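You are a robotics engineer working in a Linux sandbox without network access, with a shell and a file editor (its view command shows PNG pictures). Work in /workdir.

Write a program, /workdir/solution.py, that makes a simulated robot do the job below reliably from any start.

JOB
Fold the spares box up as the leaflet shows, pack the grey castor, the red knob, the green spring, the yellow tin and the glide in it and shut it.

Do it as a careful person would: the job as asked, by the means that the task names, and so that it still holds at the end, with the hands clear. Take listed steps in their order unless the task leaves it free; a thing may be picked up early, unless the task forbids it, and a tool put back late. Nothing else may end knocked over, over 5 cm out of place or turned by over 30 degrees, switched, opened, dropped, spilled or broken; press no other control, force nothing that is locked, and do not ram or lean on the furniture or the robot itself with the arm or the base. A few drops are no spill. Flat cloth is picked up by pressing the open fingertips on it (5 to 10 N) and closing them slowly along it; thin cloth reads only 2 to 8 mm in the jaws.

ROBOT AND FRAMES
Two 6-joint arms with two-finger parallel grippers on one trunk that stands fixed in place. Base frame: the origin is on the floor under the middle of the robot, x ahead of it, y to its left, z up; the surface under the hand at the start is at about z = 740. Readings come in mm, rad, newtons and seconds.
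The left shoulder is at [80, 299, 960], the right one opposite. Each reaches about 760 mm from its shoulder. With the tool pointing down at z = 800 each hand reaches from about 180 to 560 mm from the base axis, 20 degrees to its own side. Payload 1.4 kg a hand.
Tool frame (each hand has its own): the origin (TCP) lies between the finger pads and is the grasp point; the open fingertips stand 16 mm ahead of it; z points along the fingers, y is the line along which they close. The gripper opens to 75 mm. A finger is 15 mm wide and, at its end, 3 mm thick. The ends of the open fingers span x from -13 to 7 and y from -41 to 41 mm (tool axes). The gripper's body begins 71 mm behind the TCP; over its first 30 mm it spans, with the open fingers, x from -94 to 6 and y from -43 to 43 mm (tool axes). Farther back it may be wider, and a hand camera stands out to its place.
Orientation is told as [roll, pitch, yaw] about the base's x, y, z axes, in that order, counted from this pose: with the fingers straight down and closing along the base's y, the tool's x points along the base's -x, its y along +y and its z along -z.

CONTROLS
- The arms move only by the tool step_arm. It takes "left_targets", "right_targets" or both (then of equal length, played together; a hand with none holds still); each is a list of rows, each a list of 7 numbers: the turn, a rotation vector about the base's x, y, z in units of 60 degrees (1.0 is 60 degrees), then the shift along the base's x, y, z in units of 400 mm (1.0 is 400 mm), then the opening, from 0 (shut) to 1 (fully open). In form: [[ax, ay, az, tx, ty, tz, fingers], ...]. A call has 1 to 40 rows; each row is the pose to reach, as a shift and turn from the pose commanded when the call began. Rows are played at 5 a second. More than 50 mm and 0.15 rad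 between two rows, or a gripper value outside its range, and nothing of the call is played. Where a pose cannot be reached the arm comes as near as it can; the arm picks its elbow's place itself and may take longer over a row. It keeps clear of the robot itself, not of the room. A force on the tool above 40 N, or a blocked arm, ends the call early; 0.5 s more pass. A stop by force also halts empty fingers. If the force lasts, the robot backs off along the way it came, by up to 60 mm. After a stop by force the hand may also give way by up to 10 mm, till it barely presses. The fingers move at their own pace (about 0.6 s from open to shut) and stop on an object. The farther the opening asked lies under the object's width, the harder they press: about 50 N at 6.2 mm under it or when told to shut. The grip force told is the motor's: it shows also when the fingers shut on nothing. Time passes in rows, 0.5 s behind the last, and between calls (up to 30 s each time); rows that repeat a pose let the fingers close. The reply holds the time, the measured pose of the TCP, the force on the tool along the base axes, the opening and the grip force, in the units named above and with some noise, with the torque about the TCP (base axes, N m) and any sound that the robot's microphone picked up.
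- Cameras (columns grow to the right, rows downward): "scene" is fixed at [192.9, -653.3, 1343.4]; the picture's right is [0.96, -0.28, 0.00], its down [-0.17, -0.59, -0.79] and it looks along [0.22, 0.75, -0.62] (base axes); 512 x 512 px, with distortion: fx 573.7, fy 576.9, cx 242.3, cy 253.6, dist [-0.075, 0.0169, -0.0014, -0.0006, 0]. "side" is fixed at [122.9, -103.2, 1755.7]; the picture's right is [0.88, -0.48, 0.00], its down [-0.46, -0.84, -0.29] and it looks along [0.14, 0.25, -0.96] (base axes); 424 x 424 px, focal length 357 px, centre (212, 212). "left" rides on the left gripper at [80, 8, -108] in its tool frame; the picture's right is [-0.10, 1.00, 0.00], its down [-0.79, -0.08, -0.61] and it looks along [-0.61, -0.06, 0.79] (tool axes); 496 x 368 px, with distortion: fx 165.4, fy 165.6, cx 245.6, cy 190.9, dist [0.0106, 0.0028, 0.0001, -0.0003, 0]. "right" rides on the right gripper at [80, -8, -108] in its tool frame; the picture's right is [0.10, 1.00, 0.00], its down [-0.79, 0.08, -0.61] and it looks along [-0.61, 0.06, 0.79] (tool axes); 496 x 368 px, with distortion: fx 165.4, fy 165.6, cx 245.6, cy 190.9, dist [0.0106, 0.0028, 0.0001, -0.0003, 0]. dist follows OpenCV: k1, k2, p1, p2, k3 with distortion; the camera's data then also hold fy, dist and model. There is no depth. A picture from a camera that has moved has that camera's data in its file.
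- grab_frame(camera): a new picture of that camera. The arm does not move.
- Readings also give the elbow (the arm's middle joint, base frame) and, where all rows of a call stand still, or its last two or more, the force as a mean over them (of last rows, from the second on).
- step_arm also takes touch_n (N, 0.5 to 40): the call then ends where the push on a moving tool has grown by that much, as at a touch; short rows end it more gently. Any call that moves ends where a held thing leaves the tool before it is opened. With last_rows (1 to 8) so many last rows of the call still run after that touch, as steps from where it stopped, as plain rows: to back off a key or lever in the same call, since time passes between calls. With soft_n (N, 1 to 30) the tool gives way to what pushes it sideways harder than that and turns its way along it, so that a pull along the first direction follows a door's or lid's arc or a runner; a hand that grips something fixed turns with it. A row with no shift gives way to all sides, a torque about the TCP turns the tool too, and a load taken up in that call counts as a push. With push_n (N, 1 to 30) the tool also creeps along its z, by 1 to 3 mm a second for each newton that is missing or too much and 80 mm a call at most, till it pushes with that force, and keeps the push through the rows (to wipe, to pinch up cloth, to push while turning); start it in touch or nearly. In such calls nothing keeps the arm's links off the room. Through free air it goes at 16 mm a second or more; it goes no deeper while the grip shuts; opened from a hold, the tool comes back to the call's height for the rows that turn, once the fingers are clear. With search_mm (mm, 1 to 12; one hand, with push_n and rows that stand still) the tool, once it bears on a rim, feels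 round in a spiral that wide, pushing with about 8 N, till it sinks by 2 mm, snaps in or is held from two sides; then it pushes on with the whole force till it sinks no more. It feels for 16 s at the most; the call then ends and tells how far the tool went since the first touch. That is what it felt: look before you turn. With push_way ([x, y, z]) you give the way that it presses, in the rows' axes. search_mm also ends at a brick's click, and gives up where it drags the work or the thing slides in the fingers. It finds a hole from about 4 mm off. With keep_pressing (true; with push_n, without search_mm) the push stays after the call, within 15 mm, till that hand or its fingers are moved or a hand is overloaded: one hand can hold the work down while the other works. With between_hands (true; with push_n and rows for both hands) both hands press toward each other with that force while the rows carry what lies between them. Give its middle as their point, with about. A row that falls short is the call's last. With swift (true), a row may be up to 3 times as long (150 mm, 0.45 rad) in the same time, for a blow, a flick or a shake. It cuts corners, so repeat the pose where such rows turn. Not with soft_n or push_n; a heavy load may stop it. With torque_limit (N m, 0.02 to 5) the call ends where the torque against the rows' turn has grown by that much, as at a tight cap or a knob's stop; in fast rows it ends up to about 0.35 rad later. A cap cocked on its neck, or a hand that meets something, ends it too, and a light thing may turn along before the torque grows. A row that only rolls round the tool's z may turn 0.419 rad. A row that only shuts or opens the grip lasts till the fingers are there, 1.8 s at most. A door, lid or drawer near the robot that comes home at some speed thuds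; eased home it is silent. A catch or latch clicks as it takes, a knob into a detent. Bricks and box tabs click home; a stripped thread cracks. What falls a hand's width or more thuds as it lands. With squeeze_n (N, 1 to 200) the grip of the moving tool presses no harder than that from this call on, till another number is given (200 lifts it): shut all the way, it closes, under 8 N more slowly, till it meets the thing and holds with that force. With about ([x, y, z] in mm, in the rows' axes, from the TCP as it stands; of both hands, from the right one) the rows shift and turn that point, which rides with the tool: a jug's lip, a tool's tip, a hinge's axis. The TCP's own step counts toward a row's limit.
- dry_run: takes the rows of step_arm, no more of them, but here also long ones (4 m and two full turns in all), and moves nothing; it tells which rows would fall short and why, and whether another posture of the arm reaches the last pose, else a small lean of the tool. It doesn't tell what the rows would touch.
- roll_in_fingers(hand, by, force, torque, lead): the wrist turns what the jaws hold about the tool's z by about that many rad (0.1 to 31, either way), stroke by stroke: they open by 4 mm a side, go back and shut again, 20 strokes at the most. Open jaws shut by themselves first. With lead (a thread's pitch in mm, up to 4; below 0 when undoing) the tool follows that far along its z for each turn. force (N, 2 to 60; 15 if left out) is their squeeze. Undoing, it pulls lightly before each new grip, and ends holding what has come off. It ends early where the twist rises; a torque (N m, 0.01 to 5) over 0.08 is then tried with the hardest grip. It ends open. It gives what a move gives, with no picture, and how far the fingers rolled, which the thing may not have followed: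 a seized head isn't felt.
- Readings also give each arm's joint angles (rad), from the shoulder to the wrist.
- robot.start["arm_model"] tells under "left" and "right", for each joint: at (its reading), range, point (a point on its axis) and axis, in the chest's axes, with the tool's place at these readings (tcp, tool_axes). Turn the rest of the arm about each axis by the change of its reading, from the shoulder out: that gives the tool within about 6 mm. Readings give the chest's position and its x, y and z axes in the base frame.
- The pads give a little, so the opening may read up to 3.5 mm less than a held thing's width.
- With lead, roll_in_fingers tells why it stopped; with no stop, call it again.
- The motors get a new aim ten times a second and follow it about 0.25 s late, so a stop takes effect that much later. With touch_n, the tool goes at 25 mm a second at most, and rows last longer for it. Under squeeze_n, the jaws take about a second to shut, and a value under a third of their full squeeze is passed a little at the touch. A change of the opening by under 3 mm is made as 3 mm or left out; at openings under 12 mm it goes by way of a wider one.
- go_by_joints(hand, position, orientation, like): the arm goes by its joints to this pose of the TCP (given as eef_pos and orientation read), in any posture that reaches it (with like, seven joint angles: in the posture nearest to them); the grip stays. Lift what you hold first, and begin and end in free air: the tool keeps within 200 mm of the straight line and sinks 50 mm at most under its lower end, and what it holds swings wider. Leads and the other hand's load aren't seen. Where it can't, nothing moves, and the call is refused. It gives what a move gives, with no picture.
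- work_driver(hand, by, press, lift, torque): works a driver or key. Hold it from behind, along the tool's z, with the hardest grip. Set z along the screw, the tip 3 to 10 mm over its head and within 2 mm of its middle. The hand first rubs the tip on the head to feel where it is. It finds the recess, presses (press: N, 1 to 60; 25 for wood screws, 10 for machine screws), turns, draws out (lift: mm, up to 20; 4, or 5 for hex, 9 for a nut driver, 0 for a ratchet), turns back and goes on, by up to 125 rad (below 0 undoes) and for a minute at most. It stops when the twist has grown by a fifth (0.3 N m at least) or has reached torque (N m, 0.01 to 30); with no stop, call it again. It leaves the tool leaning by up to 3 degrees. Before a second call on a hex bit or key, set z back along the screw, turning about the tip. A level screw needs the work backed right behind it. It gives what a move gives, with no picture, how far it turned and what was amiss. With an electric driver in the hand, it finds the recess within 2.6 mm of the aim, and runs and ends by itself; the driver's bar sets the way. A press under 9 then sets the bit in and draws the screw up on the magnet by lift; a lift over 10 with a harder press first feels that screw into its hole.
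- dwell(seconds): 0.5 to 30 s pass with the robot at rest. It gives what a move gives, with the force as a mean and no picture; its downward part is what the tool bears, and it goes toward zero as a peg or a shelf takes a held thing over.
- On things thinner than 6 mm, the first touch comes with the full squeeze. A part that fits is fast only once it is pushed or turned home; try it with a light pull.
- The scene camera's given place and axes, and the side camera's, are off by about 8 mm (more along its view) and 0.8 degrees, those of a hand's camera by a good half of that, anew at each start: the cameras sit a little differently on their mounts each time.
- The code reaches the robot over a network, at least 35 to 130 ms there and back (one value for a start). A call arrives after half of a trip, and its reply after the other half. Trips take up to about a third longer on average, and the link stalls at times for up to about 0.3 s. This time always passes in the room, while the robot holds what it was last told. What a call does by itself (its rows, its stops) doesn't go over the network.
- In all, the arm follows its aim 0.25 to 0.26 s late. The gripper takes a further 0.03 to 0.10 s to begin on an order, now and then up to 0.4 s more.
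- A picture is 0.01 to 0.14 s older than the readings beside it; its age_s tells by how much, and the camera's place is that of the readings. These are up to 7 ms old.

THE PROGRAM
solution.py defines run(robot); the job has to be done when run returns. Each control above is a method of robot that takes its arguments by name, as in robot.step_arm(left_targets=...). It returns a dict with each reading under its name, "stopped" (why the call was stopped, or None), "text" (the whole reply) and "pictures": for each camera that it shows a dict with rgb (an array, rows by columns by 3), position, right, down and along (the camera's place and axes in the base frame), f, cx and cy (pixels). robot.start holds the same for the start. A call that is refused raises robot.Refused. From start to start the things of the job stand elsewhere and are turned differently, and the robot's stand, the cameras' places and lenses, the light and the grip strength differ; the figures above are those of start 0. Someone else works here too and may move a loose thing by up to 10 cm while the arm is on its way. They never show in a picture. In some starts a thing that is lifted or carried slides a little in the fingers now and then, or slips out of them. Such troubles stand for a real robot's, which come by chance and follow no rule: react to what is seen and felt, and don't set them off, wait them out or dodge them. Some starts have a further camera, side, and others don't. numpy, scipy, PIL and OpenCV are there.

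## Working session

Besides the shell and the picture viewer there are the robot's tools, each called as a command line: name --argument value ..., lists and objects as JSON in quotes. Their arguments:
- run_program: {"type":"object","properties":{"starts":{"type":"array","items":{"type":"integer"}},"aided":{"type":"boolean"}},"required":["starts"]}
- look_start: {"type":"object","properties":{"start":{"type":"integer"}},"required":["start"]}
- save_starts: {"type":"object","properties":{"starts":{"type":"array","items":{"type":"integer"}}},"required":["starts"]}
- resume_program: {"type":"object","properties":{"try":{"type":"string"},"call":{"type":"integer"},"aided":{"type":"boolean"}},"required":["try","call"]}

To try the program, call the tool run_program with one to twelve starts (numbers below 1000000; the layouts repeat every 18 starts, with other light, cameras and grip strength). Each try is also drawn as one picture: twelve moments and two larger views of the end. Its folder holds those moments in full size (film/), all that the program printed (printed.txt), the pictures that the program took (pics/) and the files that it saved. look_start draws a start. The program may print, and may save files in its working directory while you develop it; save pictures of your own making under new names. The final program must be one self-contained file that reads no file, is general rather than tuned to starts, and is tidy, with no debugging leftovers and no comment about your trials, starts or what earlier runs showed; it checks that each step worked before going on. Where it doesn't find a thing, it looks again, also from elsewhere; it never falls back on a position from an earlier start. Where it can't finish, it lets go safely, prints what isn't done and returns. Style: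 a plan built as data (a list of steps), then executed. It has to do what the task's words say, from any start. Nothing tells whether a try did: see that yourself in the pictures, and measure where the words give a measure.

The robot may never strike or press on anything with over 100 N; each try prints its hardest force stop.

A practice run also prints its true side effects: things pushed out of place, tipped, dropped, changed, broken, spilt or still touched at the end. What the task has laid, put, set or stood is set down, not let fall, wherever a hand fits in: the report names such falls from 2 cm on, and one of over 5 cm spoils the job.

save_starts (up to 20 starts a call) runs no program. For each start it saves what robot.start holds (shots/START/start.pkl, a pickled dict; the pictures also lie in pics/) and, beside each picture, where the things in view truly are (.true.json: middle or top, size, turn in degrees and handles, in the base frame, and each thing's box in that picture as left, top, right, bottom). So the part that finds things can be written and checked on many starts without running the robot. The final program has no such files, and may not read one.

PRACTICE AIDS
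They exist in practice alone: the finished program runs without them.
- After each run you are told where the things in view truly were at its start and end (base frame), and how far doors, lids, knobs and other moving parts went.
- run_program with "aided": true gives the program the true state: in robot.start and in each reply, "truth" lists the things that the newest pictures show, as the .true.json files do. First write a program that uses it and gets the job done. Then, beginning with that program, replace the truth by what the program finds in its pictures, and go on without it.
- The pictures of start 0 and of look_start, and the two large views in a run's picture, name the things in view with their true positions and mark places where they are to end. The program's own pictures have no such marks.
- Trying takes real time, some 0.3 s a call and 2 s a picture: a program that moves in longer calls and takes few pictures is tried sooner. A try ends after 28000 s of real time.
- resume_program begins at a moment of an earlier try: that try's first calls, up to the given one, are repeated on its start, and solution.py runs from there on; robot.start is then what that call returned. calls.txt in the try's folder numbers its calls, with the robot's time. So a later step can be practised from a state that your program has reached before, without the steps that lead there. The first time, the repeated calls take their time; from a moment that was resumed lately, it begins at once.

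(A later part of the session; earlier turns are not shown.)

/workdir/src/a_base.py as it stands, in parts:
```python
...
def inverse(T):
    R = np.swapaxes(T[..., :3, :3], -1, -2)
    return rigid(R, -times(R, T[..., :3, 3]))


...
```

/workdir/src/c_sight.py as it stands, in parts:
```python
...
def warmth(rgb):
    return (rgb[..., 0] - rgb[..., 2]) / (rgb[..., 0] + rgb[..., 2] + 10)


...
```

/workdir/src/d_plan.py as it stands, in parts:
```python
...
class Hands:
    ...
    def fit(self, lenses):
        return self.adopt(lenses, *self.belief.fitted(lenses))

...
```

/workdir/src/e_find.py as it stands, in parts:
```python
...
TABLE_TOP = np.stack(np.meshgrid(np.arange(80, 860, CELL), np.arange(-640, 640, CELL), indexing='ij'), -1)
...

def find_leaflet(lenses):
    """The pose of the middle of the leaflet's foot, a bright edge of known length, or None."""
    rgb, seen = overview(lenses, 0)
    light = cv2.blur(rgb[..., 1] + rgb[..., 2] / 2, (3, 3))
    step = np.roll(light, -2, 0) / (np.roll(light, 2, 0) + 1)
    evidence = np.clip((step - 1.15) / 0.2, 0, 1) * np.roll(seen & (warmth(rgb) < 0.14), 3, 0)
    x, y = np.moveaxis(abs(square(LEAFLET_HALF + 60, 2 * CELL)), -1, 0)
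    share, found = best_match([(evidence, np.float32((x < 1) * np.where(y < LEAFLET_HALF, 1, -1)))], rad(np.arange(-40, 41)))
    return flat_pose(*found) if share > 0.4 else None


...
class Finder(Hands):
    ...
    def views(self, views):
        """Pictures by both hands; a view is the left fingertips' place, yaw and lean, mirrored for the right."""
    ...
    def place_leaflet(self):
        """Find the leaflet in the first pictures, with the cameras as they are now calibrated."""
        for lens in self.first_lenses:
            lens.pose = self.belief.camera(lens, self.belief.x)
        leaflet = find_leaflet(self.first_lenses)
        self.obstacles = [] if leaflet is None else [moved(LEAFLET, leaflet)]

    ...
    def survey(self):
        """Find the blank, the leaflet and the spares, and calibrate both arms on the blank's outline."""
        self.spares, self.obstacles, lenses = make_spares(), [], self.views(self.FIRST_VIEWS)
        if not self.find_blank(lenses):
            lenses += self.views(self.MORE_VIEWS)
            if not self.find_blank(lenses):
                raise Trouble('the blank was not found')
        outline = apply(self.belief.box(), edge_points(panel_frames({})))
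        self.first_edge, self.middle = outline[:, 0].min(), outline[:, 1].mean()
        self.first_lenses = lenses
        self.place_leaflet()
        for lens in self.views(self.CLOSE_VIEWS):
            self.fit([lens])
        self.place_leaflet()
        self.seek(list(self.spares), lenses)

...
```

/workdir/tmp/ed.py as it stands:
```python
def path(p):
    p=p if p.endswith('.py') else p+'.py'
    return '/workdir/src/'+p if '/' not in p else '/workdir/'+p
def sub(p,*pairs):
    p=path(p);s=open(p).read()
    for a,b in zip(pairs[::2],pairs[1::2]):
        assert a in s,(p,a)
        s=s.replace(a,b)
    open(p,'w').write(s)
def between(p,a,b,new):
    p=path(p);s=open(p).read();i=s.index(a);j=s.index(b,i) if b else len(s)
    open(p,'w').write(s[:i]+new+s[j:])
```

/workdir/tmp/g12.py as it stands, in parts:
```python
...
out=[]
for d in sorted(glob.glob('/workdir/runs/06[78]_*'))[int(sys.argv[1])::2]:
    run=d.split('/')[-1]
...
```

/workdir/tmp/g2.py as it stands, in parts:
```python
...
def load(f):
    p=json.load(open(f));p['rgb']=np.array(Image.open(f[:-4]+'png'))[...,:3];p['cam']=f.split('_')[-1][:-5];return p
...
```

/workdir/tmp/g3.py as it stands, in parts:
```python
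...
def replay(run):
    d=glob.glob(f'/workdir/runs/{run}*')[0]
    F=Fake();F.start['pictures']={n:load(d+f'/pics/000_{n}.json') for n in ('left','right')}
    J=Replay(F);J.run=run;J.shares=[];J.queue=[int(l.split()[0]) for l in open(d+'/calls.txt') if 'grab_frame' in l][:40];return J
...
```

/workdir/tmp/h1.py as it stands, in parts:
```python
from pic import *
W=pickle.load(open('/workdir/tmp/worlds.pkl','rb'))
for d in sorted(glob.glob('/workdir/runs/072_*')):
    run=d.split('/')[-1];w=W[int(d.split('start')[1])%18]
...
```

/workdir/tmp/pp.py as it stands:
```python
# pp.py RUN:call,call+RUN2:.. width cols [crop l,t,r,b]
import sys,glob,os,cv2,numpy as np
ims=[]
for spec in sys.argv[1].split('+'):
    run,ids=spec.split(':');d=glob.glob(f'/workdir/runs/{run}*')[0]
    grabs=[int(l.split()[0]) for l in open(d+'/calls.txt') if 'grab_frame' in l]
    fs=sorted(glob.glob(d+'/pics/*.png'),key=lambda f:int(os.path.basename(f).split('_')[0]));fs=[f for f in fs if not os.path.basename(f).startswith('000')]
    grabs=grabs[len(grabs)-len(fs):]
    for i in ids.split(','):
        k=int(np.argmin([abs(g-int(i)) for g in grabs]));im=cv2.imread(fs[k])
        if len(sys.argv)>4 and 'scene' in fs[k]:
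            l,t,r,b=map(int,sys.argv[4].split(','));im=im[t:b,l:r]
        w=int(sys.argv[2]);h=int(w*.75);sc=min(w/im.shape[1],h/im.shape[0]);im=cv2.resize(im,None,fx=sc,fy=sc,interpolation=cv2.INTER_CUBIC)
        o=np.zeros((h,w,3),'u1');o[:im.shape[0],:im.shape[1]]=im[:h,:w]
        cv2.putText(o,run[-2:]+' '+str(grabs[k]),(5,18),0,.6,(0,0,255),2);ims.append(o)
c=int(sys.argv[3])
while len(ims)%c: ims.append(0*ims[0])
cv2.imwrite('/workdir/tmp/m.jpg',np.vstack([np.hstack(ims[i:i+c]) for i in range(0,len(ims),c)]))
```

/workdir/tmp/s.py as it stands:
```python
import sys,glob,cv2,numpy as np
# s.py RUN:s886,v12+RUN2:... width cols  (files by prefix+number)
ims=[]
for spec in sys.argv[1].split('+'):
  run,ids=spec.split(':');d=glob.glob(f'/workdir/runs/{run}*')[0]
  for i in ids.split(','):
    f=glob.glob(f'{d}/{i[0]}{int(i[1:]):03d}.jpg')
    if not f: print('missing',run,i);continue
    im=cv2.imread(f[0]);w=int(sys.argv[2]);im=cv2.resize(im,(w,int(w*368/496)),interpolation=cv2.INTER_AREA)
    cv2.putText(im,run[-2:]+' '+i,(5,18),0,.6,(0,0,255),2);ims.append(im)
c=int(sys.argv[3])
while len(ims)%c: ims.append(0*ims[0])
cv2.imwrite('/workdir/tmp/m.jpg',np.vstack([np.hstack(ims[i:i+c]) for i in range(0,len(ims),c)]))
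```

View /workdir/tmp/m.jpg

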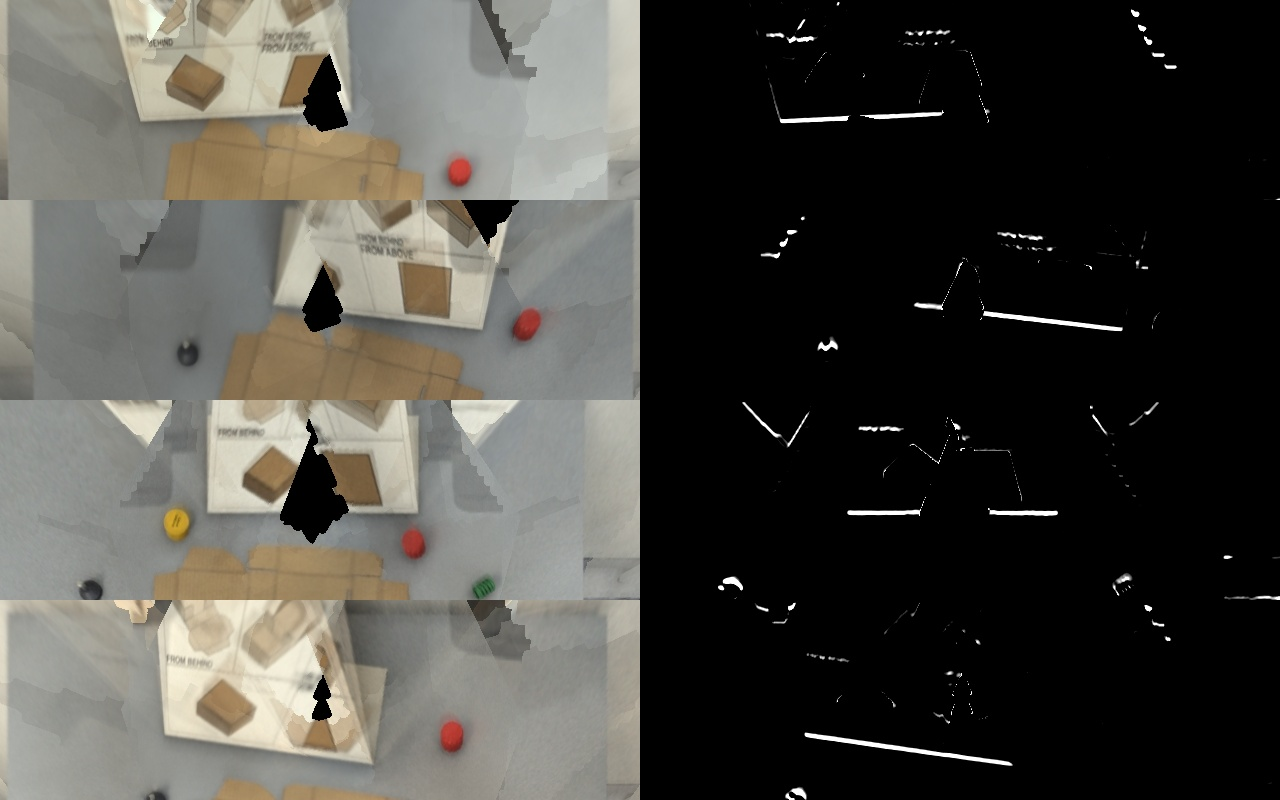

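```bash
cd /workdir/tmp; export OMP_NUM_THREADS=1 OPENBLAS_NUM_THREADS=1; python3 - <<'E'
from ed import *
sub('e_find','''def find_leaflet(lenses):
    """The pose of the middle of the leaflet's foot, a bright edge of known length, or None."""''','''def find_leaflet(lenses, nearest):
    """The pose of the middle of the leaflet's foot, a bright edge of known length beyond x = `nearest`, or None."""''',
"""    evidence = np.clip((step - 1.15) / 0.2, 0, 1) * np.roll(seen & (warmth(rgb) < 0.14), 3, 0)
""","""    evidence = np.clip((step - 1.15) / 0.2, 0, 1) * np.roll(warmth(rgb) < 0.14, 3, 0)
    evidence = np.where(cv2.erode(np.uint8(seen), np.ones((7, 7))), evidence, 0.3) * (TABLE_TOP[..., 0] > nearest)
""","find_leaflet(self.first_lenses)","find_leaflet(self.first_lenses, self.first_edge + 120)",
"""        self.first_lenses = lenses
        self.place_leaflet()
        for lens in self.views(self.CLOSE_VIEWS):
            self.fit([lens])
""","""        self.first_lenses = list(lenses)
        self.place_leaflet()
        for lens in self.views(self.CLOSE_VIEWS):
            self.fit([lens])
            self.first_lenses.append(lens)
""")
E
cat > h3.py <<'E'
from g3 import *
import e_find
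W=pickle.load(open('/workdir/tmp/worlds.pkl','rb'))
for d in (sorted(glob.glob('/workdir/runs/06[78]_*'))+sorted(glob.glob('/workdir/runs/072_*')))[int(sys.argv[1])::2]:
    run=d.split('/')[-1];w=W[int(d.split('start')[1])%18];out=[]
    def spy(l,n):
        L=orig(l,n);T=inverse(w['leaflet'])@L;out.append((len(l),*I(T[:2,3]).tolist(),round(yaw_of(T))));return L
    orig=e_find.__dict__.setdefault('orig',e_find.find_leaflet);e_find.find_leaflet=spy
    try:
        J=replay(run);J.seek=lambda n,l:0;J.survey()
    except Exception as e: out.append(repr(e)[:60])
    print(run,*out,flush=True)
E
(python3 h3.py 0 > h3_0.txt & python3 h3.py 1 >h3_1.txt; wait); sort h3_0.txt h3_1.txt
```

```text
067_start36 (6, 1, 3, 0) (12, 1, 3, 0)
067_start37 (6, 1, 1, 0) (12, 0, -3, 0)
067_start38 (6, -3, 4, 0) (12, 0, 13, 0)
067_start39 (6, 0, 14, -1) (12, -1, 10, -1)
067_start41 (6, 1, -5, 1) (12, 1, -5, 0)
067_start42 (6, 1, 0, 0) ValueError('matmul: Input operand 1 does not have enough dim
067_start43 (6, 1, 0, 0) (12, 1, 4, 0)
067_start45 (6, 1, -4, 0) (12, 1, -4, 1)
067_start46 (6, 1, 1, 1) (12, 1, 1, 1)
067_start49 (6, 3, -6, 0) (12, -1, 2, -1)
067_start50 (6, -1, -1, 1) (12, 3, -17, 0)
067_start52 (6, 2, -4, 0) (12, 2, -4, 0)
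068_start54 (6, 1, 3, 0) (12, 1, 3, 0)
068_start55 (6, 0, -3, 0) (12, 0, -7, 0)
068_start57 (6, -1, 10, -1) (12, -1, 10, -1)
068_start58 (6, 1, -2, 0) (12, 1, -2, 0)
068_start59 (6, 1, -5, 1) (12, 1, -5, 0)
068_start62 (6, 1, 1, -1) (12, 1, 1, -1)
068_start64 (6, 1, 1, 0) (12, 1, 1, 1)
068_start65 (6, 0, 5, 1) (12, 0, 5, 0)
068_start66 (6, 0, -10, 0) (12, 0, -10, 0)
068_start68 (6, -1, 3, 1) (12, 3, -5, 0)
068_start69 (6, 4, -3, 0) (12, 0, -3, 0)
068_start71 (6, -1, 1, 0) (12, -1, 1, 0)
072_start72 (6, 1, 3, 0) (12, 1, 3, 0)
072_start74 (6, 0, 13, 0) (12, 1, 5, 0)
072_start76 (6, 1, -2, 0) (12, 1, -2, 0)
072_start77 (6, 1, -5, 1) (12, 1, -5, 0)
072_start78 (6, 1, 0, 0) (12, -3, 0, 0)
072_start79 (6, 1, 0, 0) (12, 1, 4, 0)
072_start80 (6, 1, 1, -1) (12, 0, -3, -1)
072_start83 (6, 0, 5, 1) (12, 0, 5, 1)
072_start84 (6, 0, -10, 0) (12, -1, -6, 0)
072_start85 (6, 0, 14, 0) (12, -1, 2, -1)
072_start86 (6, -1, 7, 0) (12, 3, -5, 0)
072_start87 (6, 0, -7, 0) IndexError('list index out of range')
```

```bash
cd /workdir; awk '/===== 11/,/FAILED/' runs/072_start77/log.txt | cut -c1-170 | head -48; cd tmp; python3 s.py 072_start77:s632,s634,s663,s692 500 2
```

```text
631 ===== 11 pack the yellow tin t=1259 real=2198
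631 aside yellow tin
631 plan_carry yellow tin left [340. -10.] 46 0.1s
634   fit True [634] 0.85 d [-0. -0. -0.]
634   score 0.37 0.34
634 TROUBLE the yellow tin is not where it was ['put_in:132', 'pack:420', 'set_aside:67', 'set_aside:385', 'carry:330']
641   view right 121 [-80  80 206] -45 0.6s
644   view left 112 [-80 160 206] 0 0.5s
646   fit True [643, 646] 0.94 d [-0.4 -1.1 -0.1]
646 B 404 -55 0.8 Lbe=91 Lfe=91 Lside=89 Lwing=100 Rbe=87 Rfe=86 Rside=91 Rwing=92 back=38 flap=57 front=89 inner=90 lid=9 top=90
648 T 401 -54 1.0 back=40 Lbe=88 Lwing=100 Lside=90 lid=8 flap=57 Rbe=85 Rwing=90
660   fit True [651, 652, 655, 656, 659, 660] 0.84 d [-0.1  0.2  0.1]
660 plan_carry yellow tin left [ 20. -10.] 4 0.2s
663   fit False [663] 0.23 d [0. 0. 0.]
663   score 0.29 0.27
663 TROUBLE the yellow tin is not where it was ['put_in:132', 'pack:413', 'carry:330', 'sight:73', 'sight:320']
670   view left 112 [-160  160  206] -90 0.5s
673   view right 122 [-80  80 206] -45 0.5s
675   fit True [672, 675] 0.92 d [-0.1  0.2 -0.1]
675 B 403 -54 0.8 Lbe=91 Lfe=91 Lside=89 Lwing=100 Rbe=87 Rfe=86 Rside=91 Rwing=92 back=39 flap=56 front=88 inner=90 lid=9 top=90
677 T 401 -54 1.0 back=40 Lbe=88 Lwing=100 Lside=90 lid=8 flap=57 Rwing=90 top=89
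689   fit True [680, 681, 684, 685, 688, 689] 0.87 d [ 0.1 -0.1  0.1]
689 plan_carry yellow tin left [  0. -10.] 4 0.2s
692   fit False [692] 0.32 d [0. 0. 0.]
692   score 0.26 0.23
692 TROUBLE the yellow tin is not where it was ['put_in:132', 'pack:413', 'carry:330', 'sight:73', 'sight:320']
699   view right 123 [-80  80 206] -45 0.6s
702   view left 112 [-160  160  206] -90 0.5s
704   fit True [701, 704] 0.92 d [ 0.2  0.2 -0.1]
704 B 404 -54 0.8 Lbe=91 Lfe=91 Lside=89 Lwing=100 Rbe=87 Rfe=86 Rside=91 Rwing=91 back=39 flap=56 front=89 inner=90 lid=9 top=90
706 T 401 -54 1.0 back=40 Lbe=88 Lwing=100 Lside=90 lid=8 flap=57 Rbe=85 Rwing=90
718   fit True [709, 710, 713, 714, 717, 718] 0.85 d [-0.2 -0.3  0.1]
718 plan_carry yellow tin left [340. -10.] 4 0.2s
721   fit True [721] 0.83 d [ 0. -0. -0.]
721   score 0.32 0.30
721 TROUBLE the yellow tin is not where it was ['put_in:132', 'pack:413', 'carry:330', 'sight:73', 'sight:320']
728   view left 112 [-160  160  206] -90 0.5s
731   view right 123 [-80  80 206] -45 0.6s
733   fit True [730, 733] 0.93 d [ 0.2  0.2 -0.1]
733 B 404 -54 0.8 Lbe=91 Lfe=91 Lside=89 Lwing=100 Rbe=88 Rfe=86 Rside=91 Rwing=91 back=39 flap=56 front=89 inner=90 lid=9 top=90
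735 T 401 -54 1.0 back=40 Lbe=88 Lwing=100 Lside=90 lid=8 flap=57 Rwing=90 top=89
747   fit True [738, 739, 742, 743, 746, 747] 0.88 d [ 0.1 -0.3  0.1]
747 plan_carry yellow tin left [340. -10.] 3 0.2s
750   fit True [750] 0.82 d [-0. -0. -0.]
750   score 0.33 0.29
750 TROUBLE the yellow tin is not where it was ['put_in:132', 'pack:413', 'carry:330', 'sight:73', 'sight:320']
757   view left 112 [-160  160  206] -90 0.5s
760   view right 122 [-80  80 206] -45 0.6s
missing 072_start77 s632
```

View /workdir/tmp/m.jpg

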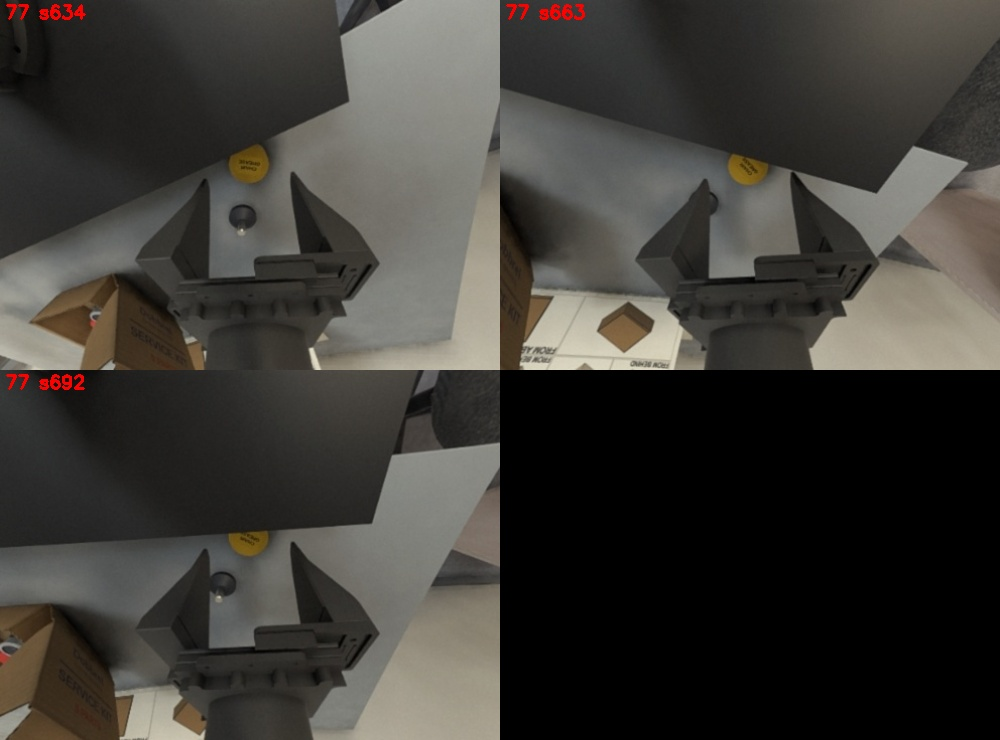

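```bash
cd /workdir/tmp; cat g7.py; grep -E "yellow" ../runs/072_start77/log.txt | head -3
```

```text
from g3 import *
def show(J,run,call,mark=None):
    lens=lens_of(J,run,call);lens.hide(J.shapes(lens.arm,lens.arm.joints(lens.arm.pose()),75)[0],RADII,SHELF+[0,0,0,10])
    im=np.clip(lens.image[...,::-1]*1.3,0,255).astype('u1').copy()
    c,_=cv2.findContours(np.uint8(lens.hidden>0.01),cv2.RETR_LIST,cv2.CHAIN_APPROX_NONE);cv2.drawContours(im,c,-1,(0,255,0),1)
    if mark is not None:
        u=lens.pixels(apply(inverse(lens.pose),np.array(mark,float)));cv2.circle(im,tuple(np.clip(u,-999,999).astype(int)),12,(0,0,255),1)
    cv2.putText(im,f'{run[-2:]} {call} {I(lens.pose[:3,3])}',(5,355),0,0.5,(0,255,255));return im
if __name__=='__main__':
  ims=[]
  for a in sys.argv[1:]:
    run,calls,*m=a.split(':')
    for c in calls.split(','):
        ims.append(show(state(run,int(c)),run,int(c),[*map(float,m[0].split(',')),760] if m else None))
  while len(ims)%3: ims.append(ims[0]*0)
  cv2.imwrite('/workdir/tmp/m.jpg',np.vstack([np.hstack(ims[k:k+3]) for k in range(0,len(ims),3)]))
24 yellow tin [207 362]/0 true [203 360 751]/-32 tilt 0
631 ===== 11 pack the yellow tin t=1259 real=2198
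631 aside yellow tin
```

```bash
cd /workdir; for x in 72:401 76:370 77:424 83:259 84:186; do r=${x%:*}; c=${x#*:}; echo "## $r"; awk -v c=$c '$1>=c-9 && $1<=c' runs/072_start$r/log.txt | cut -c1-210 | tail -9; done
```

```text
## 72
394 *dragged [-97   2  34] plan [-96   0  34] w2.0 [0 0 0] F [ 0 -2 -1] 403 -12 -6.0 front=90 inner=89 Lbe=88 Lfe=90 Lside=90 Rbe=85 Rside=90 top=90
396   fit True [396] 0.99 d [-0.8  2.5  0.4]
396 room 7 402,25,6:7.3 405,-15,0:3.7 405,-15,7:6.7 405,25,7:7.1 405,-15,-7:3.2 404,-12,-7:3.2 38s
396 pick left wing 402,25,6:7.3 405,-15,0:3.7 405,-15,7:6.7 405,25,0:4.1 39s
396 choose cracking 0.42 left [-217.    1.    0.   37.] None 0.1s
399   fit True [399] 0.89 d [ 0.2 -0.1  0. ]
400 touch [-69 217   5] plan [-67 217   3] w74.8 [ 0  0 -8] F [ -1  -2 -14] 
401 !! stopped in row 5 (left hand): the force on the tool passed its limit at 40 N (the readings ('left', array([0, 1, 2]), [0.15, 0.39, 0.0, 2.38, 0.35, 1.56, 1.59])
401 TROUBLE a move was cut short: stopped in row 5 (left hand): the force on the t ['stand_up:52', 'crack:70', 'play:78']
## 76
364 B 398 -9 -4.9 Lbe=91 Lfe=90 Lside=89 Rbe=87 Rfe=91 Rside=92 front=89 inner=90 top=90
366 T 395 -10 -5.0 front=90 inner=89 Lbe=88 Lside=90 Rbe=84 Rside=90 top=91
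366 ===== 5 fold the wings up t=815 real=1414
366 pick left wing 398,-9,-5:5.1 398,-9,-5:3.1 1s
366 choose cracking 0.19 left [-217.    1.    0.   47.] None 0.1s
368   fit True [368] 0.93 d [ 0.2 -0.1 -0. ]
369 touch [-70 219   4] plan [-67 217   3] w74.8 [ 0  0 -8] F [  0   0 -15] 
370 !! stopped in row 4 (left hand): the force on the tool passed its limit at 40 N (the readings ('left', array([0, 0, 2]), [0.18, 0.34, 0.0, 2.48, 0.3, 1.6, 1.68])
370 TROUBLE a move was cut short: stopped in row 4 (left hand): the force on the t ['stand_up:52', 'crack:70', 'play:78']
## 77
415 B 400 -57 0.0 Lbe=92 Lfe=91 Lside=90 Lwing=9 Rbe=87 Rfe=87 Rside=91 Rwing=92 front=87 inner=90 top=90
417 T 399 -56 0.0 front=90 inner=90 Lbe=88 Lfe=90 Lside=90 Rbe=82 Rfe=90 Rside=90 top=89
417 pick left wing 400,-57,0:3.1 1s
417 choose folding_over 3.51 left [-197.3   90.   -12.    20. ] [  0. 142.  90. -20.  28.] 0.5s
419   fit True [419] 0.94 d [-0.1  0.2 -0. ]
420 hold [ -4 139   9] plan [  0 142   6] w0.0 [  0   0 -11] F [ -4  -1 -14] 
423   fit True [423] 0.81 d [ 2.2 -1.4 -0. ]
424 !! stopped in row 7 (left hand): the force on the tool passed its limit at 40 N (the readings ('left', array([1, 0, 0]), [0.72, 0.21, 0.0, 2.7, -0.09, 1.45, -0.85])
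424 TROUBLE a move was cut short: stopped in row 7 (left hand): the force on the t ['stand_up:54', 'fold_over:181', 'slip_under:160', 'play:78']
## 83
251   fit True [251] 0.94 d [ 0.6 -1.5 -0.1]
252 hold [-6 46  8] plan [ 0 40  5] w0.0 [  0   0 -11] F [  5  -5 -22] 
256   fit True [256] 0.92 d [-0.9  2.   0.4]
257 ear [ 114 -108   33] plan [ 118 -109   33] w3.6 [0 0 0] F [ 0  0 -2] 
258 ear [ 58 -71  42] plan [ 56 -73  33] w2.6 [0 2 0] F [ 4  6 -3] 
259 !! stopped in row 9 (left hand): the force on the tool passed its limit at 40 N (the readings ('left', array([0, 0, 2]), [0.55, 0.54, 0.0, 2.16, 0.13, 1.23, -1.52])
259 TROUBLE a move was cut short: stopped in row 9 (left hand): the force on the t ['turn_ears_in:82', 'turn_ear:87', 'turn_ear:230', 'play:78']
## 84
177 pick right back ear 403,-51,-8:2.4 3s
177 choose turning_ear 1.22 left [ 20. 180. -12.  -9.] [  0.   0. -45.   0.  28.] 0.4s
179   fit True [179] 0.98 d [0.2 0.1 0. ]
180 hold [-7 -3  9] plan [0 0 6] w0.0 [  0   0 -11] F [  0   4 -17] 
183   fit True [183] 0.96 d [ 1.3 -0.7 -0.1]
184 ear [ 99 112  35] plan [105 113  33] w2.0 [0 0 0] F [ 1  0 -3] 
185 ear [56 73 34] plan [56 73 33] w3.5 [ 0 -2  0] F [ 5 -9  0] 
186 !! stopped in row 9 (right hand): the force on the tool passed its limit at 40 N (the reading ('right', array([ 1, -1,  0]), [0.35, 0.75, 0.0, 1.97, 0.18, 1.08, 1.39])
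186 TROUBLE a move was cut short: stopped in row 9 (right hand): the force on the  ['turn_ears_in:82', 'turn_ear:87', 'turn_ear:230', 'play:78']
```

```bash
cd /workdir; awk '/===== 5/,/===== 6/' runs/072_start84/log.txt | grep -vE "view|fit True| s[0-9]\.[0-9] " | cut -c1-200
```

```text
332 ===== 5 fold the wings up t=719 real=1264
332 pick left wing 405,-41,-5:4.4 405,-41,-5:3.0 1s
332 choose cracking 0.34 left [-217.    1.    0.   47.] None 0.1s
335 touch [-70 222   3] plan [-67 217   3] w74.5 [ 0  0 -8] F [  3  -3 -24] 
336 gripped [-70 222   1] plan [-67 217   3] w66.1 [  4   0 -19] F [  9  -2 -29] 
337 !! stopped in row 12 (left hand): the force on the tool passed its limit at 56 N (the reading ('left', array([-6,  1,  4]), [0.19, 1.09, 0.0, 1.29, 1.55, 1.47, 1.58])
337 TROUBLE a move was cut short: stopped in row 12 (left hand): the force on the  ['stand_up:52', 'crack:76', 'play:78']
349   fit False [346, 349] 0.58 d [0. 0. 0.]
361 B 354 16 -4.5 Lbe=91 Lfe=91 Lside=90 Lwing=12 Rbe=87 Rfe=85 Rside=90 front=90 inner=90 top=90
363 T 353 16 -4.0 tilt 1 back=2 front=90 inner=89 Lbe=88 Lwing=16 lid=3 Rbe=84 top=90
363 pick right wing 354,16,-5:8.0 354,16,-5:3.0 1s
363 choose cracking 0.04 left [217.   1.   0.  47.] None 0.1s
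366   fit False [366] 0.32 d [0. 0. 0.]
367 touch [ 68 219   7] plan [ 67 217   3] w74.8 [ 0  0 -8] F [ -2   1 -16] 
368 gripped [ 65 218   7] plan [ 67 217   3] w67.3 [ -4   0 -19] F [ -5   1 -23] 
369 !! stopped in row 12 (left hand): the force on the tool passed its limit at 40 N (the reading ('left', array([0, 0, 3]), [0.4, 0.57, 0.0, 2.58, -0.92, 1.84, -1.34])
369 TROUBLE a move was cut short: stopped in row 12 (left hand): the force on the  ['stand_up:52', 'crack:76', 'play:78']
381 B 357 13 -3.6 Lbe=91 Lfe=91 Lside=91 Lwing=13 Rbe=87 Rfe=85 Rside=91 front=89 inner=90 top=90
383 T 355 15 -4.0 front=90 inner=89 Lbe=88 Lwing=16 Lside=90 Rbe=84 top=90
383 pick right wing 357,13,-4:7.9 357,13,-4:2.9 1s
383 choose cracking 0.05 left [217.  -1.   0.  47.] None 0.1s
387 touch [ 59 214   3] plan [ 67 217   3] w75.1 [ 0  0 -8] F [  8  -3 -20] 
388 gripped [ 61 214   1] plan [ 67 217   3] w73.4 [ -4   0 -19] F [  0  -3 -30] 
389 !! stopped in row 7 (left hand): the force on the tool passed its limit at 45 N (the readings ('left', array([-1,  0,  2]), [0.08, 0.49, 0.0, 2.3, -0.12, 1.53, 1.59])
389 TROUBLE a move was cut short: stopped in row 7 (left hand): the force on the t ['stand_up:52', 'crack:76', 'play:78']
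397 !! None ["left hand out of reach, approached as far as the arm can: row 19 (row 19: the arm would meet the robot's body; short by 9.0 mm and 0.122 rad)"]
402 B 357 15 -3.2 Lbe=91 Lfe=91 Lside=91 Lwing=14 Rbe=87 Rfe=85 Rside=91 front=88 inner=90 top=90
404 T 355 16 -3.0 front=90 inner=89 Lbe=88 Lwing=16 Lside=90 Rbe=84 top=90
404 pick right wing 357,15,-3:8.0 357,15,-3:3.0 1s
404 choose cracking 0.3 left [217.   1.   0.  47.] None 0.2s
408 touch [ 58 218   3] plan [ 67 217   3] w74.8 [ 0  0 -8] F [  0   1 -17] 
409 gripped [ 58 220   3] plan [ 67 217   3] w71.6 [ -4   0 -19] F [ -1   1 -27] 
416 B 373 18 -3.3 Lbe=92 Lfe=91 Lside=90 Lwing=14 Rbe=87 Rfe=85 Rside=91 front=89 inner=90 top=90
418 T 371 19 -3.0 front=90 inner=89 Lbe=88 Lwing=16 Lside=90 Rbe=84 top=90
418 pick right wing 373,18,-3:6.2 373,18,-3:3.4 1s
418 choose cracking 0.22 left [217.   1.   0.  47.] None 0.2s
422 touch [ 57 218   3] plan [ 67 217   3] w74.8 [ 0  0 -8] F [  5   0 -18] 
423 gripped [ 58 219   3] plan [ 67 217   3] w71.3 [ -4   0 -19] F [  1   1 -27] 
430 B 392 21 -3.3 Lbe=92 Lfe=91 Lside=90 Lwing=14 Rbe=87 Rfe=85 Rside=91 front=89 inner=90 top=90
432 T 389 22 -3.0 front=90 inner=89 Lbe=88 Lwing=16 Lside=90 Rbe=84 top=90
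432 aside yellow tin
432 room 5 392,21,-3:4.0 392,21,-3:4.0* 405,-15,0:3.1* 405,-15,-7:3.0* 405,25,0:3.4* 4s
432 TROUBLE no hand can carry the yellow tin there ['stand_up:46', 'pick:61', 'pick:233', 'make_room:58', 'make_room:220']
444 B 392 22 -3.2 Lbe=92 Lfe=91 Lside=90 Lwing=15 Rbe=87 Rfe=86 Rside=91 front=89 inner=90 top=90
446 T 389 22 -3.0 Lbe=88 Lwing=16 Lside=90 flap=7 Rbe=84 top=90
446 room 3 392,22,-3:3.6 392,22,-3:3.6* 405,-15,0:3.0* 3s
446 pick left wing 392,22,-3:3.6 392,22,-3:3.6* 405,-15,0:3.0* 5s
446 choose folding_over 3.63 right [-197.3  -90.   -12.   -20. ] [  0. 260.   0.  20. -28.] 0.6s
449 hold [-10 262   5] plan [  0 260   6] w0.0 [  0   0 -11] F [  6  -6 -27] 
454 landed [-150  197    4] plan [-148  197   -1] w0.0 [ 0  0 -3] F [ 2  9 -6] 
456 #skimmed [-139  194    8] plan [-141  197    6] w0.0 [4 0 0] F [ 3  0 -1] 390 21 -3.0 Lbe=88 Lwing=20 Lside=90 flap=7 Rbe=84 Rside=89
462 *driven [-113  194   36] plan [-114  194   35] w0.0 [4 0 1] F [3 1 3] 390 21 -3.0 Lbe=88 Lwing=70 Lside=90 flap=7 Rbe=84 Rside=89
462   drive 17 -> 70 of 70 6 calls
474 *driven [-63 196  11] plan [-60 197  11] w0.0 [ 1  1 -3] F [ 4  8 -4] 391 21 -3.0 Lbe=88 Lwing=172 Lside=90 flap=7 Rbe=84 Rside=89
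474   drive 32 -> 168 of 169 12 calls
482 B 392 20 -2.9 Lbe=92 Lfe=91 Lside=90 Lwing=92 Rbe=87 Rfe=86 Rside=91 front=89 inner=90 top=90
484 T 390 21 -3.0 Lbe=88 Lwing=92 flap=7 Rbe=84 Rside=89
484 aside yellow tin
484 room 6 392,20,-3:4.2 392,20,-3:4.2* 405,-15,0:3.7* 405,-15,-7:5.6* 405,25,0:4.3* 405,-15,7:2.5* 4s
484 TROUBLE no hand can carry the yellow tin there ['stand_up:46', 'pick:61', 'pick:233', 'make_room:58', 'make_room:220']
496 B 391 24 -3.1 Lbe=92 Lfe=91 Lside=91 Lwing=91 Rbe=87 Rfe=86 Rside=91 front=85 inner=90 top=91
498 T 390 21 -3.0 front=90 inner=89 Lbe=88 Lfe=90 Lside=90 Rbe=84 Rside=89 top=90
498 aside yellow tin
498 room 6 391,24,-3:4.2 391,24,-3:4.2* 405,-15,0:3.7* 405,-15,-7:5.5* 405,25,0:4.2* 405,-15,7:2.5* 3s
498 TROUBLE no hand can carry the yellow tin there ['stand_up:46', 'pick:61', 'pick:233', 'make_room:58', 'make_room:220']
510 B 391 20 -2.9 Lbe=92 Lfe=91 Lside=90 Lwing=92 Rbe=87 Rfe=86 Rside=91 front=85 inner=90 top=91
512 T 390 21 -3.0 front=90 inner=89 Lbe=88 Lwing=92 Lside=90 Rbe=84 Rside=89 top=90
512 aside yellow tin
512 room 6 391,20,-3:4.2 391,20,-3:4.2* 405,-15,0:3.7* 405,-15,-7:5.6* 405,25,0:4.3* 405,-15,7:2.5* 3s
512 TROUBLE no hand can carry the yellow tin there ['stand_up:46', 'pick:61', 'pick:233', 'make_room:58', 'make_room:220']
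524 B 391 20 -2.9 Lbe=92 Lfe=91 Lside=90 Lwing=92 Rbe=87 Rfe=86 Rside=91 front=85 inner=90 top=91
526 T 390 21 -3.0 front=90 inner=89 Lwing=92 Lside=90 flap=7 Rbe=84 Rfe=90 Rside=89 top=90
526 aside yellow tin
526 room 6 391,20,-3:4.2 391,20,-3:4.2* 405,-15,0:3.7* 405,-15,-7:5.5* 405,25,0:4.2* 405,-15,7:2.5* 4s
526 TROUBLE no hand can carry the yellow tin there ['stand_up:46', 'pick:61', 'pick:233', 'make_room:58', 'make_room:220']
539 B 392 21 -2.9 Lbe=92 Lfe=91 Lside=91 Lwing=91 Rbe=87 Rfe=86 Rside=92 front=87 inner=90 top=91
541 T 390 21 -3.0 inner=89 Lbe=88 Lfe=90 Lwing=92 Lside=90 flap=7 top=90
541 aside yellow tin
541 room 6 392,21,-3:4.2 392,21,-3:4.2* 405,-15,0:3.7* 405,-15,-7:5.5* 405,25,0:4.2* 405,-15,7:2.5* 4s
541 TROUBLE no hand can carry the yellow tin there ['stand_up:46', 'pick:61', 'pick:233', 'make_room:58', 'make_room:220']
555 B 392 21 -2.9 Lbe=92 Lfe=91 Lside=90 Lwing=92 Rbe=87 Rfe=86 Rside=92 front=89 inner=90 top=91
557 T 390 21 -3.0 front=90 inner=89 Lbe=88 Lside=90 Rbe=84 Rfe=90 Rside=89 top=90
557 FAILED
557 ===== 6 fold the flap up t=1254 real=2029
```

```bash
cd /workdir; ls runs/072_start84 | grep -vE "^(v|s)[0-9]|state"; sed -n '303p;337p;389p;397p' runs/072_start84/calls.txt | cut -c1-400; grep -rh "commanded pose is now" runs/0[0-5]*/printed.txt runs/0[0-5]*/log.txt 2>/dev/null | cut -c1-420 | sed 's/[0-9]\+/N/g' | sort | uniq -c | sort -rn | head -8; for r in 72 74 84 79 83; do echo "## $r"; grep -E "^[0-9]+ (hold|!!)" runs/072_start$r/log.txt | grep -v click | cut -c1-75; done
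```

```text
calls.txt
film
film.png
log.txt
pics
printed.txt
solution.py
303 675.6 s step_arm
337 733.1 s step_arm
389 860.0 s step_arm
397 876.9 s step_arm
      5 N !! stopped in row N (right hand): the force on the tool passed its limit at N N (the readings are from after the stop); the commanded pose is now the measured one ['stopped in row N (right hand): the force on the tool passed its limit at N N (the readings are from after the stop); the commanded pose is now the measured one']
      5 N !! stopped in row N (right hand): the arm was blocked (hand on something outside); the commanded pose is now the measured one ['stops so far: N', 'stopped in row N (right hand): the arm was blocked (hand on something outside); the commanded pose is now the measured one']
      4 a_base.Trouble: a move was cut short: stopped in row N (right hand): the force on the tool passed its limit at N N (the readings are from after the stop); the commanded pose is now the measured one
      4 a_base.Trouble: a move was cut short: stopped in row N (right hand): the arm was blocked (hand on something outside); the commanded pose is now the measured one
      3 a move was cut short: stopped in row N (right hand): the arm was blocked (hand on something outside); the commanded pose is now the measured one
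      2 N !! stopped in row N (right hand): the arm was blocked (hand on something outside); the commanded pose is now the measured one ['stopped in row N (right hand): the arm was blocked (hand on something outside); the commanded pose is now the measured one']
      2 N !! stopped in row N (left hand): the force on the tool passed its limit at N N (the readings are from after the stop); the commanded pose is now the measured one ['stopped in row N (left hand): the force on the tool passed its limit at N N (the readings are from after the stop); the commanded pose is now the measured one']
      1 a_base.Trouble: a move was cut short: stopped in row N (right hand): the held thing left the tool; the commanded pose is now the measured one
## 72
41 hold [-1  0  8] plan [5 0 5] w0.0 [  0   0 -11] F [  3  -6 -19] 
137 hold [ -9 -31   8] plan [ -5 -30   8] w0.0 [  0   0 -11] F [  0   1 -11
190 hold [-57 -40   6] plan [-50 -40   5] w0.0 [  0   0 -11] F [  2   3 -16
205 hold [-8 -2  6] plan [0 0 5] w0.0 [  0   0 -11] F [  4   4 -15] 
220 hold [-5 -1  8] plan [0 0 8] w0.0 [  0   0 -11] F [  2   2 -12] 
234 hold [ -4 109   6] plan [  0 105   4] w0.0 [  0   0 -11] F [  2  -4 -16
249 hold [ -5 108   9] plan [  0 105   6] w0.0 [  0   0 -11] F [ -1  -4 -14
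264 hold [-6  3  8] plan [0 0 5] w0.0 [  0   0 -11] F [ -1  -1 -16] 
278 hold [-5 42  8] plan [ 0 40  5] w0.0 [  0   0 -11] F [ -1  -1 -17] 
292 hold [-4 58  8] plan [ 0 55  6] w0.0 [  0   0 -11] F [  1  -4 -16] 
349 hold [-63 140   5] plan [-60 142   4] w0.0 [  0   0 -11] F [  4   4 -15
401 !! stopped in row 5 (left hand): the force on the tool passed its limit
445 hold [ -8 262   8] plan [  0 260   6] w0.0 [  0   0 -11] F [  1  -4 -16
496 hold [ -7 173   5] plan [  0 175   4] w0.0 [  0   0 -11] F [ -1   1 -15
521 hold [-7 12  4] plan [ 0 15  3] w0.0 [  0   0 -11] F [ -1   1 -15] 
542 hold [ -5 -13   7] plan [  0 -10   6] w0.0 [  0   0 -11] F [  3   5 -19
645 hold [ -9 -72  59] plan [  0 -71  60] w0.0 [  0   0 -11] F [  1   2 -13
## 74
53 hold [-29 -25   6] plan [-25 -30   4] w0.0 [  0   0 -11] F [  1   0 -15]
130 hold [-11   6   9] plan [-5  0  6] w0.0 [  0   0 -11] F [ -2   1 -14] 
188 hold [ -7 -42   7] plan [  0 -40   5] w0.0 [  0   0 -11] F [  4   6 -18
202 hold [ -6 -42   8] plan [  0 -40   6] w0.0 [  0   0 -11] F [  1   3 -14
217 hold [-7 -1  7] plan [0 0 5] w0.0 [  0   0 -11] F [ -1   1 -15] 
231 hold [ -56 -106    6] plan [ -50 -105    5] w0.0 [  0   0 -11] F [  3  
245 hold [-4 44  9] plan [ 0 40  6] w0.0 [  0   0 -11] F [ -2  -2 -17] 
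260 hold [ -5 110   9] plan [  0 105   6] w0.0 [  0   0 -11] F [  2  -6 -18
274 hold [ -5 110   6] plan [  0 105   4] w0.0 [  0   0 -11] F [  2  -4 -16
288 hold [-3 60  8] plan [ 0 55  6] w0.0 [  0   0 -11] F [  0  -3 -20] 
346 hold [-35 141   5] plan [-30 142   3] w0.0 [  0   0 -11] F [ -1   1 -14
410 hold [ -5 202   9] plan [  0 200   8] w0.0 [  0   0 -11] F [  1  -3 -12
462 hold [-66 156   5] plan [-60 160   3] w0.0 [  0   0 -11] F [  2   5 -14
498 hold [-7 11  7] plan [ 0 15  5] w0.0 [  0   0 -11] F [  3   2 -15] 
519 hold [ -9 -13   6] plan [  0 -10   4] w0.0 [  0   0 -11] F [  1   2 -15
637 hold [ -8 -72  60] plan [  0 -71  61] w0.0 [  0   0 -11] F [  1   3 -13
## 84
41 hold [-8  0  7] plan [-5  0  5] w0.0 [  0   0 -11] F [  1   1 -12] 
88 !! stopped in row 1 (left hand): the held thing left the tool; the comma
122 hold [-30  33   7] plan [-25  30   6] w0.0 [  0   0 -11] F [  1  -3 -15
180 hold [-7 -3  9] plan [0 0 6] w0.0 [  0   0 -11] F [  0   4 -17] 
186 !! stopped in row 9 (right hand): the force on the tool passed its limi
204 hold [-51 -41   7] plan [-50 -40   5] w0.0 [  0   0 -11] F [  5   8 -23
219 hold [ 0 -4  8] plan [0 0 5] w0.0 [  0   0 -11] F [  2   5 -18] 
233 hold [  0 -44   6] plan [  0 -40   4] w0.0 [  0   0 -11] F [  0   3 -17
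247 hold [ -7 106   4] plan [  0 105   3] w0.0 [  0   0 -11] F [  0  -1 -14
262 hold [-5  2  8] plan [0 0 6] w0.0 [  0   0 -11] F [ -3   0 -13] 
276 hold [-6 44  7] plan [ 0 40  5] w0.0 [  0   0 -11] F [  1  -2 -15] 
291 hold [-5 57  8] plan [ 0 55  6] w0.0 [  0   0 -11] F [  2  -3 -14] 
303 !! stopped in row 4 (right hand): the held thing left the tool; the com
337 !! stopped in row 12 (left hand): the force on the tool passed its limi
369 !! stopped in row 12 (left hand): the force on the tool passed its limi
389 !! stopped in row 7 (left hand): the force on the tool passed its limit
397 !! None ["left hand out of reach, approached as far as the arm can: row
449 hold [-10 262   5] plan [  0 260   6] w0.0 [  0   0 -11] F [  6  -6 -27
575 hold [-35 157   8] plan [-30 160   5] w0.0 [  0   0 -11] F [  2   6 -16
602 hold [-5 13  6] plan [ 0 15  3] w0.0 [  0   0 -11] F [ -1  -1 -15] 
623 hold [ 18 -11   9] plan [ 25 -10   6] w0.0 [  0   0 -11] F [  2   2 -13
646 !! stopped in row 3 (right hand): the held thing left the tool; the com
778 !! stopped in row 3 (left hand): the held thing left the tool; the comm
790 hold [ -3 -71  63] plan [  0 -71  61] w0.0 [  0   0 -11] F [  3   3 -13
## 79
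42 hold [-60  34   4] plan [-55  30   4] w0.0 [  0   0 -11] F [  2   1 -15]
100 hold [-9 29  9] plan [-5 30  8] w0.0 [  0   0 -11] F [  1   3 -13] 
155 hold [-54 111   5] plan [-50 105   4] w0.0 [  0   0 -11] F [  4  -3 -15
170 hold [-54  43   5] plan [-50  40   4] w0.0 [  0   0 -11] F [  3  -3 -14
186 hold [-6 -1  7] plan [0 0 5] w0.0 [  0   0 -11] F [  1   2 -16] 
200 hold [-3 -2  9] plan [0 0 8] w0.0 [  0   0 -11] F [  2   3 -13] 
215 hold [-55 108   5] plan [-50 105   4] w0.0 [  0   0 -11] F [  1  -2 -13
229 hold [ -3 107   4] plan [  0 105   3] w0.0 [  0   0 -11] F [ -5   2 -15
243 hold [-55 108   5] plan [-50 105   4] w0.0 [  0   0 -11] F [  0  -3 -14
258 hold [-4 58  8] plan [ 0 55  6] w0.0 [  0   0 -11] F [  0  -3 -14] 
314 hold [ -4 231   8] plan [  0 230   8] w0.0 [  0   0 -11] F [  0  -3 -11
404 hold [-65 139   6] plan [-60 142   3] w0.0 [  0   0 -11] F [  2   5 -14
477 hold [-64 158   6] plan [-60 160   3] w0.0 [  0   0 -11] F [ -1   1 -15
503 hold [-5 14  7] plan [ 0 15  5] w0.0 [  0   0 -11] F [  1   1 -16] 
524 hold [ -6 -12   9] plan [  0 -10   6] w0.0 [  0   0 -11] F [  1   4 -17
547 !! stopped in row 6 (right hand): the held thing left the tool; the com
645 hold [ -5 -71  61] plan [  0 -71  61] w0.0 [  0   0 -11] F [  0   3 -14
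## 83
41 hold [ -1 -27   8] plan [  5 -30   5] w0.0 [  0   0 -11] F [  4  -7 -20]
141 hold [-10 -63   8] plan [ -5 -62   8] w0.0 [  0   0 -11] F [  0   1 -12
194 hold [-7  0  4] plan [0 0 4] w0.0 [  0   0 -11] F [  0   1 -14] 
208 hold [-57 -42   5] plan [-50 -40   5] w0.0 [  0   0 -11] F [  2   5 -19
223 hold [-6  0  6] plan [0 0 5] w0.0 [  0   0 -11] F [ -3   1 -14] 
237 hold [ -4 -39   8] plan [  0 -40   8] w0.0 [  0   0 -11] F [  0   2 -11
252 hold [-6 46  8] plan [ 0 40  5] w0.0 [  0   0 -11] F [  5  -5 -22] 
259 !! stopped in row 9 (left hand): the force on the tool passed its limit
277 hold [ -7 111   9] plan [  0 105   6] w0.0 [  0   0 -11] F [  0  -6 -18
292 hold [-7  7  8] plan [0 0 5] w0.0 [  0   0 -11] F [  1  -4 -17] 
306 hold [-7 47  8] plan [ 0 40  5] w0.0 [  0   0 -11] F [  0  -3 -18] 
321 hold [-6 61  9] plan [ 0 55  6] w0.0 [  0   0 -11] F [  1  -6 -18] 
388 hold [-66 142   4] plan [-60 142   3] w0.0 [  0   0 -11] F [  5   4 -13
480 hold [ -9 262   7] plan [  0 260   6] w0.0 [  0   0 -11] F [  4  -4 -18
532 hold [-63 158   6] plan [-60 160   5] w0.0 [  0   0 -11] F [ -4  -2 -12
567 hold [-6 14  4] plan [ 0 15  3] w0.0 [  0   0 -11] F [  3   3 -14] 
588 hold [ -6 -13   5] plan [  0 -10   4] w0.0 [  0   0 -11] F [  3   3 -13
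692 hold [ -7 -74  58] plan [  0 -71  61] w0.0 [  0   0 -11] F [  2   4 -12
```

```bash
cd /workdir; sed -n '/^29[0-9] /,/===== 5/p' runs/072_start84/log.txt | cut -c1-180 | head -24; grep -E "aside|sight yellow" runs/072_start84/log.txt | cut -c1-120 | head; cd tmp; python3 pp.py 072_start84:338,343,346,349,430,444 420 3
```

```text
290   fit True [290] 0.98 d [-0.7 -1.8  0.3]
291 hold [-5 57  8] plan [ 0 55  6] w0.0 [  0   0 -11] F [  2  -3 -14] 
294   fit True [294] 0.91 d [-0.2  2.8 -0.3]
298 *over [  0 -62  57] plan [  0 -60  63] w52.2 [ 0  0 -4] F [ 0  0 -5] 405 -41 -4.0 front=90 inner=14 Lbe=88 Lfe=90 Lside=89 Rbe=84 Rfe=96 Rside=88 top=79
301 *sunk [  0 -62  30] plan [  0 -60  39] w52.2 [ 0  0 -7] F [-1  1 -5] 405 -41 -4.0 front=90 inner=30 Lbe=88 Lfe=90 Lside=90 Rbe=84 Rfe=93 top=98
303 !! stopped in row 4 (right hand): the held thing left the tool; the commanded pose is now the ('left', array([0, 0, 0]), [0.42, 0.86, 0.0, 1.7, 0.39, 1.04, 1.2]) ('right', arra
306 *sunk [ -3 -62   5] plan [  0 -61   6] w36.8 [ 0  0 -8] F [  3   3 -10] 404 -41 -5.0 front=89 inner=50 Lbe=88 Lfe=90 Lside=90 Rbe=84 Rfe=90 top=97
309 *rolled [ -4 -76   8] plan [  0 -74  15] w8.4 [0 0 0] F [-5 -2  4] 404 -41 -5.0 tilt 1 back=1 front=90 inner=109 Lbe=88 Lfe=90 Lside=90 Rbe=84 Rfe=90 top=72
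315 *eased [ -3 -75   5] plan [  0 -74   7] w9.3 [  0   0 -11] F [  1   0 -13] 404 -41 -5.0 front=90 inner=101 Lbe=88 Lfe=90 Lside=90 Rbe=84 Rfe=90 top=79
318 choose holding 0.0 right [  0. -71.  90.   0.   0.] None 0.0s
321   fit True [321] 0.78 d [-0.1 -1.3  0. ]
322 !! None ['heard: click, click']
324 *pressed [ -2 -73  59] plan [  0 -71  56] w0.0 [  0   0 -19] F [  0   0 -24] 404 -40 -5.0 front=90 inner=89 Lbe=88 Lfe=90 Lside=90 Rbe=84 Rfe=90 Rside=89 top=90
325   view right 116 [-160   80  136] 0 0.5s
328   view left 150 [  0  80 136] 0 0.6s
330   fit True [327, 330] 0.94 d [-0.9  0.9 -0.1]
330 B 405 -41 -4.5 Lbe=91 Lfe=91 Lside=90 Rbe=87 Rfe=85 Rside=86 front=89 inner=90 top=90
332 T 404 -40 -5.0 front=90 inner=89 Lbe=88 Lside=90 Rbe=84 Rside=89 top=90
332 ===== 5 fold the wings up t=719 real=1264
81 aside glide
432 aside yellow tin
484 aside yellow tin
498 aside yellow tin
512 aside yellow tin
526 aside yellow tin
541 aside yellow tin
700 aside green spring
760   sight yellow tin 1.2 [340 478]/0 true [338 479 751]/17 tilt 0
762   sight yellow tin 0.0 [340 478]/0 true [338 479 751]/17 tilt 0
```

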